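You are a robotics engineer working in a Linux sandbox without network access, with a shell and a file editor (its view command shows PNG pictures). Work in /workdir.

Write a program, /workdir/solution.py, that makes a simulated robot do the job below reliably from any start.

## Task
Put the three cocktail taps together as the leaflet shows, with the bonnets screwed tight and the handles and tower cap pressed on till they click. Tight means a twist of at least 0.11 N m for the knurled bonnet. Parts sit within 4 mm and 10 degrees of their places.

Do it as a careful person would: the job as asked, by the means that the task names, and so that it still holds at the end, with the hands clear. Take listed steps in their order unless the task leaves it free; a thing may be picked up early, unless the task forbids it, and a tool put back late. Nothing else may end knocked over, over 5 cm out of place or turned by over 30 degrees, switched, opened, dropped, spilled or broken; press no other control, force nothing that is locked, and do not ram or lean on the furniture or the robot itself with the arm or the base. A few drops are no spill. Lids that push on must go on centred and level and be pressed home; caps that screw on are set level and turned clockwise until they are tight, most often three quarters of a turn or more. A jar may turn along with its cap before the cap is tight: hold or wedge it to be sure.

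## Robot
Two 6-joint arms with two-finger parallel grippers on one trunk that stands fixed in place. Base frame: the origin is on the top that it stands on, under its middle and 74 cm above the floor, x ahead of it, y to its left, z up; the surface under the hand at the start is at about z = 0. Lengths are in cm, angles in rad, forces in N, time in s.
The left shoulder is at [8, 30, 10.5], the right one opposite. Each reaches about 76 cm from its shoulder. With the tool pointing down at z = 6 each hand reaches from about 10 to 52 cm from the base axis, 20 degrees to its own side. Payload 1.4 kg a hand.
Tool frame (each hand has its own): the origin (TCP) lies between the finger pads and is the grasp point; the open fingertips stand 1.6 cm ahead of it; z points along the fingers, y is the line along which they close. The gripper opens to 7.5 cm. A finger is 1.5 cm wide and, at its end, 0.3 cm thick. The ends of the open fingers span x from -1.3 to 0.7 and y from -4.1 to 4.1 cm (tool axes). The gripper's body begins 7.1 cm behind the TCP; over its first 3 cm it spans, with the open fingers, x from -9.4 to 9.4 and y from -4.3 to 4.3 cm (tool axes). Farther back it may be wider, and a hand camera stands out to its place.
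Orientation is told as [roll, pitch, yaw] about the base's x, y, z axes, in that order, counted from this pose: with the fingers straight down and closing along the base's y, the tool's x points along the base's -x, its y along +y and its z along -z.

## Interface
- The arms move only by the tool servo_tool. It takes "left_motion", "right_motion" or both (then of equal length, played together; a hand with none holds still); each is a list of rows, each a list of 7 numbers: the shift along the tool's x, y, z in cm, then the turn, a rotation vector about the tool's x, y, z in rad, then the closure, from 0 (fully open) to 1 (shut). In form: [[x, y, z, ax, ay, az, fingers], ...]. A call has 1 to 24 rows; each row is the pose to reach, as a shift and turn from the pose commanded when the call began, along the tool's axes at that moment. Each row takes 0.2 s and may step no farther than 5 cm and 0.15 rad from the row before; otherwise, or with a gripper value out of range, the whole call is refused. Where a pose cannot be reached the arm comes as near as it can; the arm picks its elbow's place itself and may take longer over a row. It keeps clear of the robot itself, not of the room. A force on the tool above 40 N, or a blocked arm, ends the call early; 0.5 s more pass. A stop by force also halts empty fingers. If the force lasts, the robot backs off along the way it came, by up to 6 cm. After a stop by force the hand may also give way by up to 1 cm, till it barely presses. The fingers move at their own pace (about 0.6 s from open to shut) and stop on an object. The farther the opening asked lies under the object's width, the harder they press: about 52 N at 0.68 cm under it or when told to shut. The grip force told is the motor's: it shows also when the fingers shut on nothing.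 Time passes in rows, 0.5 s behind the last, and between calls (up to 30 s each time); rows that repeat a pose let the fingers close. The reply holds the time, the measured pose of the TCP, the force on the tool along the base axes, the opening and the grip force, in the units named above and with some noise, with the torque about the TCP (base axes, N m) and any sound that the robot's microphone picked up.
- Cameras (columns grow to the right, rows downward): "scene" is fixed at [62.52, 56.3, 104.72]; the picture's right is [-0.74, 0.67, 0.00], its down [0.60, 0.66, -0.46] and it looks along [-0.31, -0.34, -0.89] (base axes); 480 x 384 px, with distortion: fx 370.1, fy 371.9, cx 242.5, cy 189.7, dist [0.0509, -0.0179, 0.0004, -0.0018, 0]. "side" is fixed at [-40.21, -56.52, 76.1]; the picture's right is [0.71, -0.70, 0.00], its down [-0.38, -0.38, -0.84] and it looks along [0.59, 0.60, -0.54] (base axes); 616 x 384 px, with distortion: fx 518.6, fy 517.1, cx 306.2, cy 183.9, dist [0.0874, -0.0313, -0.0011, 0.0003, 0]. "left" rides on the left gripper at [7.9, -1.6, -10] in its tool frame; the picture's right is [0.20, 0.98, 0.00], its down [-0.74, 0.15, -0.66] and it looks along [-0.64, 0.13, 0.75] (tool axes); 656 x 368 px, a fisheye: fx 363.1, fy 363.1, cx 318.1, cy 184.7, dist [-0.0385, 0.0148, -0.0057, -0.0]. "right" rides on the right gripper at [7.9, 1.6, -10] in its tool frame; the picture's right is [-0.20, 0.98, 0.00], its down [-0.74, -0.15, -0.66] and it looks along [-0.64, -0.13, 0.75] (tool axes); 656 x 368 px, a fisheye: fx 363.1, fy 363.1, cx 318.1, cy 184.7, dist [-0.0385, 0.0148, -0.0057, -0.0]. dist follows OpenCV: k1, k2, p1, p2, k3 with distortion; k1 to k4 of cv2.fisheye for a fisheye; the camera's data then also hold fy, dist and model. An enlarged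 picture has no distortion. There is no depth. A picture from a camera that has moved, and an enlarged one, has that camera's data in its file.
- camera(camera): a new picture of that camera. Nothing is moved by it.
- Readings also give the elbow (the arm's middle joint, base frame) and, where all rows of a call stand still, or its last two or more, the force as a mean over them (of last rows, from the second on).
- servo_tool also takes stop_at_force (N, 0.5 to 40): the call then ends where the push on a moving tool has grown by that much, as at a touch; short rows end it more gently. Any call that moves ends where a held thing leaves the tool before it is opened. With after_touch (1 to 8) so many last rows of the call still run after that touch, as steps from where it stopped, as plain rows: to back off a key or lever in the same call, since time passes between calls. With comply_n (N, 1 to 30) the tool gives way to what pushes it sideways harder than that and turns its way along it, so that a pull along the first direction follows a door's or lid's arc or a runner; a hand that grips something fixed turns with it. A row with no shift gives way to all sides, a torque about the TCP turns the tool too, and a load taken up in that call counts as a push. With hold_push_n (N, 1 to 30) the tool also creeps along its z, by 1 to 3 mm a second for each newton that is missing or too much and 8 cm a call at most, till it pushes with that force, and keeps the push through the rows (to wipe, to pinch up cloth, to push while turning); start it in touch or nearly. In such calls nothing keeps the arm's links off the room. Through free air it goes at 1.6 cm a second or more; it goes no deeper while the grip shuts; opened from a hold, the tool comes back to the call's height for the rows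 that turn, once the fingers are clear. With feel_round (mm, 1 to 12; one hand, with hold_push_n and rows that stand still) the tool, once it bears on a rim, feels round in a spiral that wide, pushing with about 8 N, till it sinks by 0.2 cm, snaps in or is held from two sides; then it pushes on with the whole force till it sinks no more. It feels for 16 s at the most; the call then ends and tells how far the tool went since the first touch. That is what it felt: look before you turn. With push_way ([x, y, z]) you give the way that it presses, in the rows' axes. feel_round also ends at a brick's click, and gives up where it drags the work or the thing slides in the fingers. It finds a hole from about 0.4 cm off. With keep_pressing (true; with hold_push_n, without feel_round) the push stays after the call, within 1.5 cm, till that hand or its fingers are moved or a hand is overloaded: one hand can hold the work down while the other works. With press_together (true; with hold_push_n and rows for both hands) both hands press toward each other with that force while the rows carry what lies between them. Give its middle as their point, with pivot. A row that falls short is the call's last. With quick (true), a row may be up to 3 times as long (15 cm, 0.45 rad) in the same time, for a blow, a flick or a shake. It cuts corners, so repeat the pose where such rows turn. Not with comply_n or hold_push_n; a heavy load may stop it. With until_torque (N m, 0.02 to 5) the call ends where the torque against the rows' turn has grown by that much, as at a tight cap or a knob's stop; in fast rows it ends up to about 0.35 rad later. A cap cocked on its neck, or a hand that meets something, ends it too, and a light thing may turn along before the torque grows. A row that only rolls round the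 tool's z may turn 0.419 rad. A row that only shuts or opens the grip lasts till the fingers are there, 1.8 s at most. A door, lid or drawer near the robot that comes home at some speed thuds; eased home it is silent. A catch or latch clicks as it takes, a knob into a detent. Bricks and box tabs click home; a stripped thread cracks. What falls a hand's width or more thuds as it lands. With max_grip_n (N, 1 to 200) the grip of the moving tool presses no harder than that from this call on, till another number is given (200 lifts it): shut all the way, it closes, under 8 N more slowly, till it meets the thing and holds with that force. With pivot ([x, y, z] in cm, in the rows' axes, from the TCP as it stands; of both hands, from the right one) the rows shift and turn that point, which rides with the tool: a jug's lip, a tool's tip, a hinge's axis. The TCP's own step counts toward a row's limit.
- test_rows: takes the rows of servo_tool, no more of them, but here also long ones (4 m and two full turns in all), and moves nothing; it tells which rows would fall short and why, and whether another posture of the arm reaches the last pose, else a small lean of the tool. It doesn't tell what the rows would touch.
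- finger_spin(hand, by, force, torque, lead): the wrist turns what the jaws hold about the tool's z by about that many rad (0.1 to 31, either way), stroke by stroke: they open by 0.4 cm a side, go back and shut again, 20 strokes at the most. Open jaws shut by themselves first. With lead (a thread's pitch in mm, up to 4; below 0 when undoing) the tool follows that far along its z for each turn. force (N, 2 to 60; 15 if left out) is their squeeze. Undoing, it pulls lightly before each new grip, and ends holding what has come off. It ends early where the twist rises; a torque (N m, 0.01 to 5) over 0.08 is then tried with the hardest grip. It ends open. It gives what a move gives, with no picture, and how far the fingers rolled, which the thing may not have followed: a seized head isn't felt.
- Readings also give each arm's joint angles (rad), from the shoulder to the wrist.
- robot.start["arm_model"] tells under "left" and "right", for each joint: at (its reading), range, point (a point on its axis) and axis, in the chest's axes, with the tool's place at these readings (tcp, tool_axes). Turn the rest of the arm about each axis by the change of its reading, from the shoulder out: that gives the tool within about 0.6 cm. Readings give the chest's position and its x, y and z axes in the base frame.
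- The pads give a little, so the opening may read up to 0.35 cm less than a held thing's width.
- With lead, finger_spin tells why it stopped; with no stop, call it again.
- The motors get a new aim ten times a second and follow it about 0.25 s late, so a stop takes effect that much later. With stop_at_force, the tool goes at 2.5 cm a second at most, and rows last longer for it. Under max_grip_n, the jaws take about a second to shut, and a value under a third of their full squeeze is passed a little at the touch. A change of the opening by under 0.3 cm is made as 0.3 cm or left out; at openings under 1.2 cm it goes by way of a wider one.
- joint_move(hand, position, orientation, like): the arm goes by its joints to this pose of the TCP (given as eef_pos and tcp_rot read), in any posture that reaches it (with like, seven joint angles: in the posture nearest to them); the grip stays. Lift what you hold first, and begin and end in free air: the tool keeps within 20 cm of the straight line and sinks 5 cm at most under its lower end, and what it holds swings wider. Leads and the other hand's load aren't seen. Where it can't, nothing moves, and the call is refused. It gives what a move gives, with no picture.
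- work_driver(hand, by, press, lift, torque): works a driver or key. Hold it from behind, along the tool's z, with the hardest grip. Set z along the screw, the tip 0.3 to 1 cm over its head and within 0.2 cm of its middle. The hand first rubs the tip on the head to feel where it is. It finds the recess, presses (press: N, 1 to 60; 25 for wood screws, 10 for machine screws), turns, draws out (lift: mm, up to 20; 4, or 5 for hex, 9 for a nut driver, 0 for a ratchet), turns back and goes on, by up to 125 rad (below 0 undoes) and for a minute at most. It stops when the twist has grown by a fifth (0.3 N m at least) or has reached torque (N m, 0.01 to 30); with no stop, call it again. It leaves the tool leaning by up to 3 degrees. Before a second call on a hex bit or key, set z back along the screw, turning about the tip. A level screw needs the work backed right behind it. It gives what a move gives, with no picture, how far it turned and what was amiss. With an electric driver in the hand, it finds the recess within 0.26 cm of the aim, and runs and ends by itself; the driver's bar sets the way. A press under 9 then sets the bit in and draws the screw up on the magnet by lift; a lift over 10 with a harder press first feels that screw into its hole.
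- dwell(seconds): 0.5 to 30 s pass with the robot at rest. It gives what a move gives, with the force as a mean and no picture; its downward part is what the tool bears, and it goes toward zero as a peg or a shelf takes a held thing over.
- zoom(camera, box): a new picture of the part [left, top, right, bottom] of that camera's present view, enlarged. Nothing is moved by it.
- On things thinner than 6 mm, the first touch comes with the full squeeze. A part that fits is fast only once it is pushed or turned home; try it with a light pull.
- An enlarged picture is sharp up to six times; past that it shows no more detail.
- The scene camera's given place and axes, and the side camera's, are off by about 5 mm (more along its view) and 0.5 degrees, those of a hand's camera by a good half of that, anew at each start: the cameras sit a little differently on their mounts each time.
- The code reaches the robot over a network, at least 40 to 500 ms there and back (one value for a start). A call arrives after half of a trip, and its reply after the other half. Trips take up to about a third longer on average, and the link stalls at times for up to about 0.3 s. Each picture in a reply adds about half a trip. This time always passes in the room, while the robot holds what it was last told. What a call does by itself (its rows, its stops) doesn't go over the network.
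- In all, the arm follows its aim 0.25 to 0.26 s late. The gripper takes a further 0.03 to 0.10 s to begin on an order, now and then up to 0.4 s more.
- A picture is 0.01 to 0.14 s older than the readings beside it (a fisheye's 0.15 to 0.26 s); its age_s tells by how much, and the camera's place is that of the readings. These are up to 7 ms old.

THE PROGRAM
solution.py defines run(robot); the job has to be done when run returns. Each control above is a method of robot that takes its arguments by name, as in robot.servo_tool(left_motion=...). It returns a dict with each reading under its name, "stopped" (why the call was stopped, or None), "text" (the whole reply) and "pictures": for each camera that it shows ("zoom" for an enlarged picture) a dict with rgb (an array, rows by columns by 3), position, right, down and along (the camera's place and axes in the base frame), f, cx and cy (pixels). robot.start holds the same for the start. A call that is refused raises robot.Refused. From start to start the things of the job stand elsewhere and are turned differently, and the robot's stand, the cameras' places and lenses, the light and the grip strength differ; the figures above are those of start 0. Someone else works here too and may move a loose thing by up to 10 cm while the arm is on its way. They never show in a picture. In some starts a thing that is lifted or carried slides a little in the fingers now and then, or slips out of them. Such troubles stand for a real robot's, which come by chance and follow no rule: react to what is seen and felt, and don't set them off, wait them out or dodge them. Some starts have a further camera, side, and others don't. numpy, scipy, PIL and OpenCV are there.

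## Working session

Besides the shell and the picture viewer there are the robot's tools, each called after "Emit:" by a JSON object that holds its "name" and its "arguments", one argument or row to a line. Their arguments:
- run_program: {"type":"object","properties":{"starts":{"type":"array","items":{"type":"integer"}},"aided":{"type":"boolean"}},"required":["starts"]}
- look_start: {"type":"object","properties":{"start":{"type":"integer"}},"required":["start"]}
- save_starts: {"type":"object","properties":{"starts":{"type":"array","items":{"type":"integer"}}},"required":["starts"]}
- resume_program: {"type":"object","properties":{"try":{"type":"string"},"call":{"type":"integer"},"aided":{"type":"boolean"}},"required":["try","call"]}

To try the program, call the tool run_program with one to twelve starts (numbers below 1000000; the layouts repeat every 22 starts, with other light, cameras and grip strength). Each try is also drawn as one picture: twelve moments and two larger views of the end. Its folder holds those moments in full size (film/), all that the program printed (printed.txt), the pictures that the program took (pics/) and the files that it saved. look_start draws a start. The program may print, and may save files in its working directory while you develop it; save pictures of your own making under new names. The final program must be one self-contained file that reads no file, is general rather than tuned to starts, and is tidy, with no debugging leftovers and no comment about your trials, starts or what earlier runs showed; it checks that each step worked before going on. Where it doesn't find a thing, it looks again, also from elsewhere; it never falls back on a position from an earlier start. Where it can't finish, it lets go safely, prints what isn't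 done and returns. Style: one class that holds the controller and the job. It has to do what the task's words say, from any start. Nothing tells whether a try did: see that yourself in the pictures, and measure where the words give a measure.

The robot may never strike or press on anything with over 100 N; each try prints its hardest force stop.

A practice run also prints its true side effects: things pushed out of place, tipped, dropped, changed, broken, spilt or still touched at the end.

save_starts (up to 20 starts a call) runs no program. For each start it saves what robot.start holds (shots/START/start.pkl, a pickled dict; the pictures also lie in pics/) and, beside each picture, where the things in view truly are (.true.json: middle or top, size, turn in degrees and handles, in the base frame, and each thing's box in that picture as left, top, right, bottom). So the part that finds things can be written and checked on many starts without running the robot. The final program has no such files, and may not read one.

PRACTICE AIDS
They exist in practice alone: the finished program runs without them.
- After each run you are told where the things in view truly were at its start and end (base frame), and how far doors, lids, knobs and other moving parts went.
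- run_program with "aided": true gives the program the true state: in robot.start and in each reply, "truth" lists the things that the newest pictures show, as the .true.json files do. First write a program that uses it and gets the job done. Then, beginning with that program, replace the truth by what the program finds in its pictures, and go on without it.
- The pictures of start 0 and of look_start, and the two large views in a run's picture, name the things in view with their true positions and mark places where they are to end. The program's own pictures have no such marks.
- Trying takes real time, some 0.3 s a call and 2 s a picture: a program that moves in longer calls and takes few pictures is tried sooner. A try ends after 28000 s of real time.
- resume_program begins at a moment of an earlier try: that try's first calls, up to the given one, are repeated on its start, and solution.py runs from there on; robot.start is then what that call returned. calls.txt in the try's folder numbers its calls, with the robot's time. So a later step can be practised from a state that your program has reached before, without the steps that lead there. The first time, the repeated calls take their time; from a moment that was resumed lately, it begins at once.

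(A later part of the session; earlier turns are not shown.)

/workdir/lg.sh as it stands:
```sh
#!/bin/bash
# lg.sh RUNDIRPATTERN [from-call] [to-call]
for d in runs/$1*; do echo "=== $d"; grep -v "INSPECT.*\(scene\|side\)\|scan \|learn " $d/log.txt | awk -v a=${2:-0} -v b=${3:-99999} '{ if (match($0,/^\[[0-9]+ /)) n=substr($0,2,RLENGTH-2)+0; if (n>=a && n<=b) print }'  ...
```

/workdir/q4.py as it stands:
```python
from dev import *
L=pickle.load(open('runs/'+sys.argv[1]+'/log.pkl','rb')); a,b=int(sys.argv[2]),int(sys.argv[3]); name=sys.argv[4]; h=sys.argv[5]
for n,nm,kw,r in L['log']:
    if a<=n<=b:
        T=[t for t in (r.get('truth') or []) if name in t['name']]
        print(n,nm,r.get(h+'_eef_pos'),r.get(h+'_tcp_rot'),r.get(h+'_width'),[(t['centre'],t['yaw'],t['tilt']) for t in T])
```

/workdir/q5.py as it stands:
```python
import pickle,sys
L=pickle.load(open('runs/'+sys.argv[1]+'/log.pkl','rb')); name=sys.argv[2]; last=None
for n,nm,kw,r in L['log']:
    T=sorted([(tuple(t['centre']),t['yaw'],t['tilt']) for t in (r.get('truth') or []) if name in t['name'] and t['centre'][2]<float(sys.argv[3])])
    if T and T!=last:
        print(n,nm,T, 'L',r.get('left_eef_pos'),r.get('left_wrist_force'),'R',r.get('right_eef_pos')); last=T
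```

```bash
cd /workdir && python3 q5.py 046_start119 lever 4 | head -12 | cut -c1-230; W=200 ./lg.sh 046_start119 578 620; python3 q4.py 046_start119 596 603 bush left | cut -c1-200
```

```text
1 servo_tool [((18.9, -11.7, 2.8), 164.0, 0), ((25.6, -13.6, 2.8), 164.0, 0), ((32.3, -15.6, 2.8), 164.0, 0)] L [24.1, 36.52, 24.11] [0.0, 1.0, -0.3] R [39.83, -29.8, 13.1]
562 servo_tool [((18.9, -11.7, 2.8), 164.0, 0), ((25.6, -13.6, 2.8), 162.0, 0), ((32.3, -15.5, 2.8), 164.0, 0)] L [24.17, -13.67, 5.05] [-0.5, 0.0, -0.1] R [24.1, -36.65, 24.34]
563 servo_tool [((18.9, -11.7, 2.8), 164.0, 0), ((32.3, -15.5, 2.8), 164.0, 0)] L [24.12, -13.58, 8.46] [-0.3, -0.4, -2.1] R [24.1, -36.65, 24.34]
591 servo_tool [((18.9, -11.7, 2.8), 164.0, 0), ((32.4, -15.5, 2.8), 164.0, 1)] L [32.33, -18.35, 4.39] [0.5, -0.4, 0.7] R [24.1, -36.65, 24.34]
592 servo_tool [((18.9, -11.7, 2.8), 164.0, 0), ((32.3, -15.5, 2.8), 164.0, 0)] L [32.39, -18.41, 4.53] [0.1, -1.7, 0.0] R [24.1, -36.65, 24.34]
594 servo_tool [((19.0, -11.7, 2.8), 164.0, 0), ((32.4, -15.6, 2.8), 164.0, 0)] L [32.36, -18.48, 4.24] [2.2, -3.7, 3.5] R [24.1, -36.65, 24.34]
600 servo_tool [((18.9, -11.6, 2.8), 164.0, 0), ((32.4, -15.5, 2.8), 164.0, 0)] L [32.28, -19.18, 5.26] [0.3, -0.4, 4.1] R [24.1, -36.65, 24.34]
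601 servo_tool [((19.6, -11.8, 2.8), 166.0, 0), ((33.3, -15.2, 2.8), 162.0, 1)] L [32.26, -19.54, 5.76] [0.1, 0.0, 0.5] R [24.1, -36.65, 24.34]
602 servo_tool [((19.6, -11.8, 2.8), 166.0, 0), ((33.3, -15.2, 2.8), 162.0, 0)] L [32.26, -19.43, 5.63] [-0.1, -1.0, 0.6] R [24.1, -36.65, 24.34]
614 servo_tool [((19.7, -11.8, 2.8), 166.0, 0), ((33.3, -15.3, 2.8), 162.0, 0)] L [32.29, -17.72, 5.2] [-1.0, 0.2, 2.0] R [23.93, -36.48, 24.19]
615 servo_tool [((19.8, -11.9, 2.8), 165.0, 0), ((33.4, -15.5, 2.8), 162.0, 0)] L [32.28, -17.83, 4.74] [0.0, 0.9, 2.4] R [23.93, -36.48, 24.19]
618 servo_tool [((19.8, -11.9, 2.8), 165.0, 0), ((32.9, -15.8, 2.8), 153.0, 21)] L [32.23, -17.61, 4.29] [1.3, -1.9, 2.4] R [23.93, -36.48, 24.2]
=== runs/046_start119
[578 1308s] sight_on_tower match 0.82 105 moved mm [0.3 0.2 0.3] deg [-0.6 0.5 -0. ]
[578 1308s] SEEN lever True [-10.02 7.79 17.83] [-0.2 0.8 60. ] tilt 0.78 true [58.3, 0.7, 20.1] [17.8, 22.4] -172.0 0
[578 1308s] checkpoint done lever 1661
[578 1308s] STEP bush [-10.03 7.8 19.4 ]
[578 1308s] fetch bush left tilt 30.0 w 1.9 [0. 0. 0.]
[581 1330s] INSPECT bush left sure match 0.75 paint 0.95 share 1.0 own 0.7 n 276 at [-29.35 -4.91 0.17] 80.0 tilt 0.43
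[584 1336s] approach off mm [-0.5 -0.4 -0.6] deg [0.2 0. -0.1] F [0.2, 0.3, 1.7] T [-0.02, 0.05, 0.01] w 4.1 0.1
[586 1341s] lifted off mm [0. 0. 0.] deg [0. 0. -0.] F [0.7, 0.6, -1.8] T [-0.02, -0.03, -0.01] w 1.79 21.1
[586 1341s] carry bush 64 93 top 8.62 tilt 1.14 cpu 2.4
[588 1348s] measure_grip match 0.58 336 moved mm [1.7 0.7 -1.9] deg [-0. -0.8 0. ]
[592 1355s] approach off mm [0.3 0.3 -1. ] deg [0.2 -0.3 -0.1] F [0.1, -1.7, 0.0] T [0.02, 0.01, 0.0] w 1.79 21.4
[593 1357s] low off mm [0.5 0.8 2.2] deg [-0. 0. -0.1] F [-2.3, 1.8, 1.3] T [0.01, -0.05, 0.02] w 1.79 22.0
[593 1357s] true [33.0, -18.4, 1.9] [1.4, 2.4] 90.0 0
[593 1357s] release off mm [0.5 0.8 -0.3] deg [-0. 0. -0.1] F [-2.3, 1.8, 1.3] T [0.01, -0.05, 0.02] w 1.79 22.0
[593 1357s] true [33.0, -18.4, 1.9] [1.4, 2.4] 90.0 0
[595 1360s] fetch bush left tilt 55.0 w 1.9 [0. 0. 0.]
[597 1378s] INSPECT bush left sure match 0.71 paint 0.55 share 0.64 own 0.5 n 163 at [9.66 -17.38 1.48] 24.03 tilt 1.0
[600 1384s] approach off mm [7. 3. 8.2] deg [1. -2.6 0.3] F [0.3, -0.4, 4.1] T [-0.04, 0.06, 0.0] w 4.1 0.2
[601 1388s] > {'max_grip_n': 25} ['stopped in row 3 (left hand): the held thing left the tool; the commanded pose is now the measured one']
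[601 1388s] SETBACK the fingers closed on 0.0 cm, not on 1.9 cm true [33.9, -18.0, 1.9] [1.4, 2.4] 92.0 0
[601 1388s] checkpoint setback 1755
[603 1391s] FIND bush
[608 1406s] INSPECT bush right sure match 0.71 paint 1.0 share 1.0 own 0.65 n 270 at [8.93 -16.78 1.63] 24.03 tilt 0.53
[608 1406s] FOUND bush 12 [33.33 -19.44 2.13] tilt 0.53 true [33.9, -18.0, 1.9] [1.4, 2.4] 92.0 0
[608 1406s] fetch bush left tilt 55.0 w 1.9 [0. 0. 0.]
[612 1431s] INSPECT bush left sure match 0.7 paint 0.76 share 0.68 own 0.54 n 183 at [8.52 -17.04 1.57] 34.03 tilt 0.39
[617 1440s] approach off mm [0. 0. -1.4] deg [-0.1 0.2 -0.1] F [0.1, 0.9, 1.8] T [0.03, 0.04, 0.0] w 4.1 0.1
[619 1445s] lifted off mm [0. 0. 0.] deg [0. 0. 0.] F [-0.9, -0.2, -1.7] T [-0.03, -0.04, -0.01] w 1.68 21.4
[619 1445s] carry bush 53 62 top 28.03 tilt 3.12 cpu 2.0
596 servo_tool [30.77, -15.69, 8.06] [-0.124, -1.009, -1.07] 4.1 [([33.1, -18.4, 1.9], 90.0, 0), ([19.5, 6.8, 0.5], -147.0, 0), ([26.5, -1.7, 0.5], -144.0, 0)]
597 zoom None None None [([33.1, -18.4, 1.9], 90.0, 0), ([19.5, 6.8, 0.5], -147.0, 0), ([26.5, -1.7, 0.5], -144.0, 0)]
598 servo_tool [31.91, -18.45, 6.45] [-0.133, -1.028, -1.056] 4.1 [([33.1, -18.4, 1.9], 90.0, 0), ([19.5, 6.8, 0.5], -147.0, 0), ([26.5, -1.7, 0.5], -144.0, 0)]
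599 servo_tool [32.08, -18.9, 5.53] [-0.133, -1.049, -1.054] 4.1 [([33.1, -18.4, 1.9], 90.0, 0), ([19.5, 6.8, 0.5], -147.0, 0), ([26.5, -1.7, 0.5], -144.0, 0)]
600 servo_tool [32.28, -19.18, 5.26] [-0.146, -1.077, -1.037] 4.1 [([33.1, -18.3, 1.9], 90.0, 0), ([19.5, 6.8, 0.5], -147.0, 0), ([26.5, -1.7, 0.5], -144.0, 0)]
601 servo_tool [32.26, -19.54, 5.76] [-0.159, -1.095, -1.032] 0.0 [([33.9, -18.0, 1.9], 92.0, 0), ([19.5, 6.8, 0.5], -147.0, 0), ([26.5, -1.7, 0.5], -144.0, 0)]
602 servo_tool [32.26, -19.43, 5.63] [-0.159, -1.089, -1.032] 4.1 [([33.9, -18.0, 1.9], 92.0, 0), ([19.5, 6.8, 0.5], -147.0, 0), ([26.5, -1.7, 0.5], -144.0, 0)]
603 servo_tool [31.26, -17.05, 8.98] [-0.161, -1.084, -1.024] 4.1 [([33.9, -18.0, 1.9], 92.0, 0), ([19.5, 6.8, 0.5], -147.0, 0), ([26.5, -1.7, 0.5], -144.0, 0)]
```

```bash
cd /workdir && W=200 ./lg.sh 046_start143 270 312;  python3 q4.py 046_start143 286 294 bush right | cut -c1-220; python3 q5.py 046_start143 handle 5.6 | head -12 | cut -c1-200;  python3 show.py r046_start119 c3 w520 597 612 838 419 420 357
```

```text
=== runs/046_start143
[270 588s] approach off mm [-0.4 -0.2 1.5] deg [-0.2 0.3 -0.3] F [1.8, -2.5, 0.3] T [0.07, 0.0, -0.02] w 2.96 0.0
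[272 592s] lifted off mm [0. 0. 0.] deg [0. 0. 0.] F [-1.3, 1.9, -1.8] T [-0.03, -0.03, -0.01] w 0.68 48.9
[272 592s] carry lever 49 70 top 21.99 tilt 0.88 cpu 2.0
[274 598s] measure_grip match 0.67 231 moved mm [-0.9 0.1 -1.6] deg [-0. 0.5 -0.1]
[276 600s] sight_place match 0.77 938 moved mm [-0.4 1.1 -1.1] deg [-0.2 0.1 -0.3]
[276 600s] CROSS lever left hand [29.21 18.61 22.63] z [0.37 -0.22] true [29.2, 18.1, 22.6] [20.3, 24.9] -85.0 1
[278 605s] approach off mm [0.3 -0.1 -0.2] deg [-0. 0. -0.] F [1.0, -1.1, 1.6] T [0.03, 0.0, 0.0] w 0.68 48.9
[279 607s] low off mm [0.4 0. 3. ] deg [-0.1 -0.4 0. ] F [-1.4, 0.1, 11.1] T [0.05, 0.07, -0.01] w 0.68 48.6
[279 607s] true [29.3, 18.3, 20.1] [17.8, 22.4] -85.0 0
[280 607s] measure_grip match 0.77 89 moved mm [-0.3 0.1 0.1] deg [-0. 0.3 -0. ]
[280 607s] release off mm [0.1 0.2 0.1] deg [-0.1 -0.1 -0. ] F [-1.4, 0.1, 11.1] T [0.05, 0.07, -0.01] w 0.68 48.6
[280 607s] true [29.3, 18.3, 20.1] [17.8, 22.4] -85.0 0
[283 612s] sight_place match 0.75 952 moved mm [0.4 0.5 -0. ] deg [0.1 -0.1 0.1]
[284 612s] sight_on_tower match 0.8 108 moved mm [-0.5 -0.3 0.5] deg [-0. -0.2 0. ]
[284 612s] SEEN lever True [-10.07 7.77 17.85] [0. -0.2 -30. ] tilt 0.16 true [29.3, 18.3, 20.1] [17.8, 22.4] -85.0 0
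[284 612s] checkpoint done lever 712
[284 612s] STEP bush [-10.03 7.8 19.4 ]
[284 612s] fetch bush left tilt 25.0 w 1.9 [0. 0. 0.]
[287 622s] INSPECT bush left sure match 0.78 paint 1.0 share 1.0 own 0.77 n 274 at [-19.17 -30.92 -0.08] -80.0 tilt 0.46
[291 629s] approach off mm [0.1 0.2 -1.3] deg [0.1 -0. -0.2] F [0.2, 0.8, 0.3] T [0.02, -0.02, -0.03] w 4.08 0.1
[292 632s] SETBACK the fingers closed on 0.0 cm, not on 1.9 cm true [20.3, -26.6, 0.5] [0.0, 1.0] -99.0 0
[292 632s] checkpoint setback 726
[294 635s] FIND bush
[297 640s] INSPECT bush left no match 0.0 paint 0.0 share 1.0 own 0.0 n 299 at [-19.17 -30.92 -0.08] -80.0 tilt 0.46
[300 644s] INSPECT bush left sure match 0.74 paint 1.0 share 1.0 own 0.74 n 287 at [-18.93 -36.96 0.16] 0.0 tilt 0.58
[305 658s] INSPECT bush right sure match 0.74 paint 1.0 share 1.0 own 0.73 n 311 at [-19.17 -37.38 0.42] 0.0 tilt 0.16
[305 658s] FOUND bush 26 [19.91 -26.36 0.5 ] tilt 0.0 true [20.3, -26.6, 0.5] [0.0, 1.0] -99.0 0
[305 658s] fetch bush left tilt 25.0 w 1.9 [0. 0. 0.]
[309 673s] INSPECT bush left sure match 0.78 paint 1.0 share 1.0 own 0.76 n 276 at [-27.49 -9.99 0.22] -90.0 tilt 0.47
[312 679s] approach off mm [0.1 -0.2 -0.8] deg [-0.2 -0.2 -0.1] F [0.2, 2.4, -0.3] T [-0.01, 0.0, -0.03] w 4.03 0.0
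286 servo_tool [23.97, -36.72, 24.37] [-0.003, -0.593, -0.353] 6.35 [([12.0, 0.6, 0.5], -78.0, 0), ([20.2, -20.5, 0.5], -99.0, 0), ([14.5, -24.0, 0.5], -87.0, 0)]
287 zoom None None None [([12.0, 0.6, 0.5], -78.0, 0), ([20.2, -20.5, 0.5], -99.0, 0), ([14.5, -24.0, 0.5], -87.0, 0)]
288 servo_tool [23.97, -36.71, 24.37] [-0.003, -0.593, -0.353] 6.35 [([12.0, 0.6, 0.5], -78.0, 0), ([20.3, -26.6, 0.5], -99.0, 0), ([14.5, -24.0, 0.5], -87.0, 0)]
289 servo_tool [23.97, -36.71, 24.37] [-0.003, -0.593, -0.353] 6.35 [([12.0, 0.6, 0.5], -78.0, 0), ([20.3, -26.6, 0.5], -99.0, 0), ([14.5, -24.0, 0.5], -87.0, 0)]
290 servo_tool [23.97, -36.71, 24.37] [-0.003, -0.593, -0.353] 6.35 [([12.0, 0.6, 0.5], -78.0, 0), ([20.3, -26.6, 0.5], -99.0, 0), ([14.5, -24.0, 0.5], -87.0, 0)]
291 servo_tool [23.97, -36.71, 24.37] [-0.003, -0.593, -0.353] 6.35 [([12.0, 0.6, 0.5], -78.0, 0), ([20.3, -26.6, 0.5], -99.0, 0), ([14.5, -24.0, 0.5], -87.0, 0)]
292 servo_tool [23.97, -36.71, 24.37] [-0.003, -0.593, -0.353] 6.35 [([12.0, 0.6, 0.5], -78.0, 0), ([20.3, -26.6, 0.5], -99.0, 0), ([14.5, -24.0, 0.5], -87.0, 0)]
293 servo_tool [23.97, -36.71, 24.37] [-0.003, -0.593, -0.353] 6.35 [([12.0, 0.6, 0.5], -78.0, 0), ([20.3, -26.6, 0.5], -99.0, 0), ([14.5, -24.0, 0.5], -87.0, 0)]
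294 servo_tool [23.97, -36.71, 24.37] [-0.003, -0.593, -0.353] 6.35 [([12.0, 0.6, 0.5], -78.0, 0), ([20.3, -26.6, 0.5], -99.0, 0), ([14.5, -24.0, 0.5], -87.0, 0)]
1 servo_tool [((41.6, -21.4, 5.5), -100.0, 0), ((42.8, -14.5, 5.5), -100.0, 0)] L [23.89, 36.55, 24.17] [0.1, 0.7, 0.2] R [39.96, -29.77, 13.11]
271 servo_tool [((41.5, -21.5, 5.5), -99.0, 0), ((42.5, -14.6, 5.5), -98.0, 0)] L [32.49, -12.86, 5.07] [0.9, -1.4, 1.7] R [23.97, -36.72, 24.37]
420 servo_tool [((41.5, -21.5, 5.5), -99.0, 0), ((42.6, -14.5, 5.5), -98.0, 1)] L [42.24, -14.2, 7.87] [3.5, -4.2, 0.0] R [23.9, -36.48, 24.24]
421 servo_tool [((41.5, -21.5, 5.5), -99.0, 0)] L [42.32, -14.17, 12.25] [-3.0, 4.6, -2.7] R [23.9, -36.47, 24.24]
476 servo_tool [((41.5, -21.5, 5.5), -98.0, 0)] L [23.96, 36.55, 24.2] [1.2, 0.4, -0.4] R [29.91, -26.61, 4.64]
801 servo_tool [((41.5, -21.5, 5.5), -99.0, 0)] L [24.03, 36.63, 24.36] [0.6, 0.0, 0.5] R [41.17, -21.25, 8.34]
```

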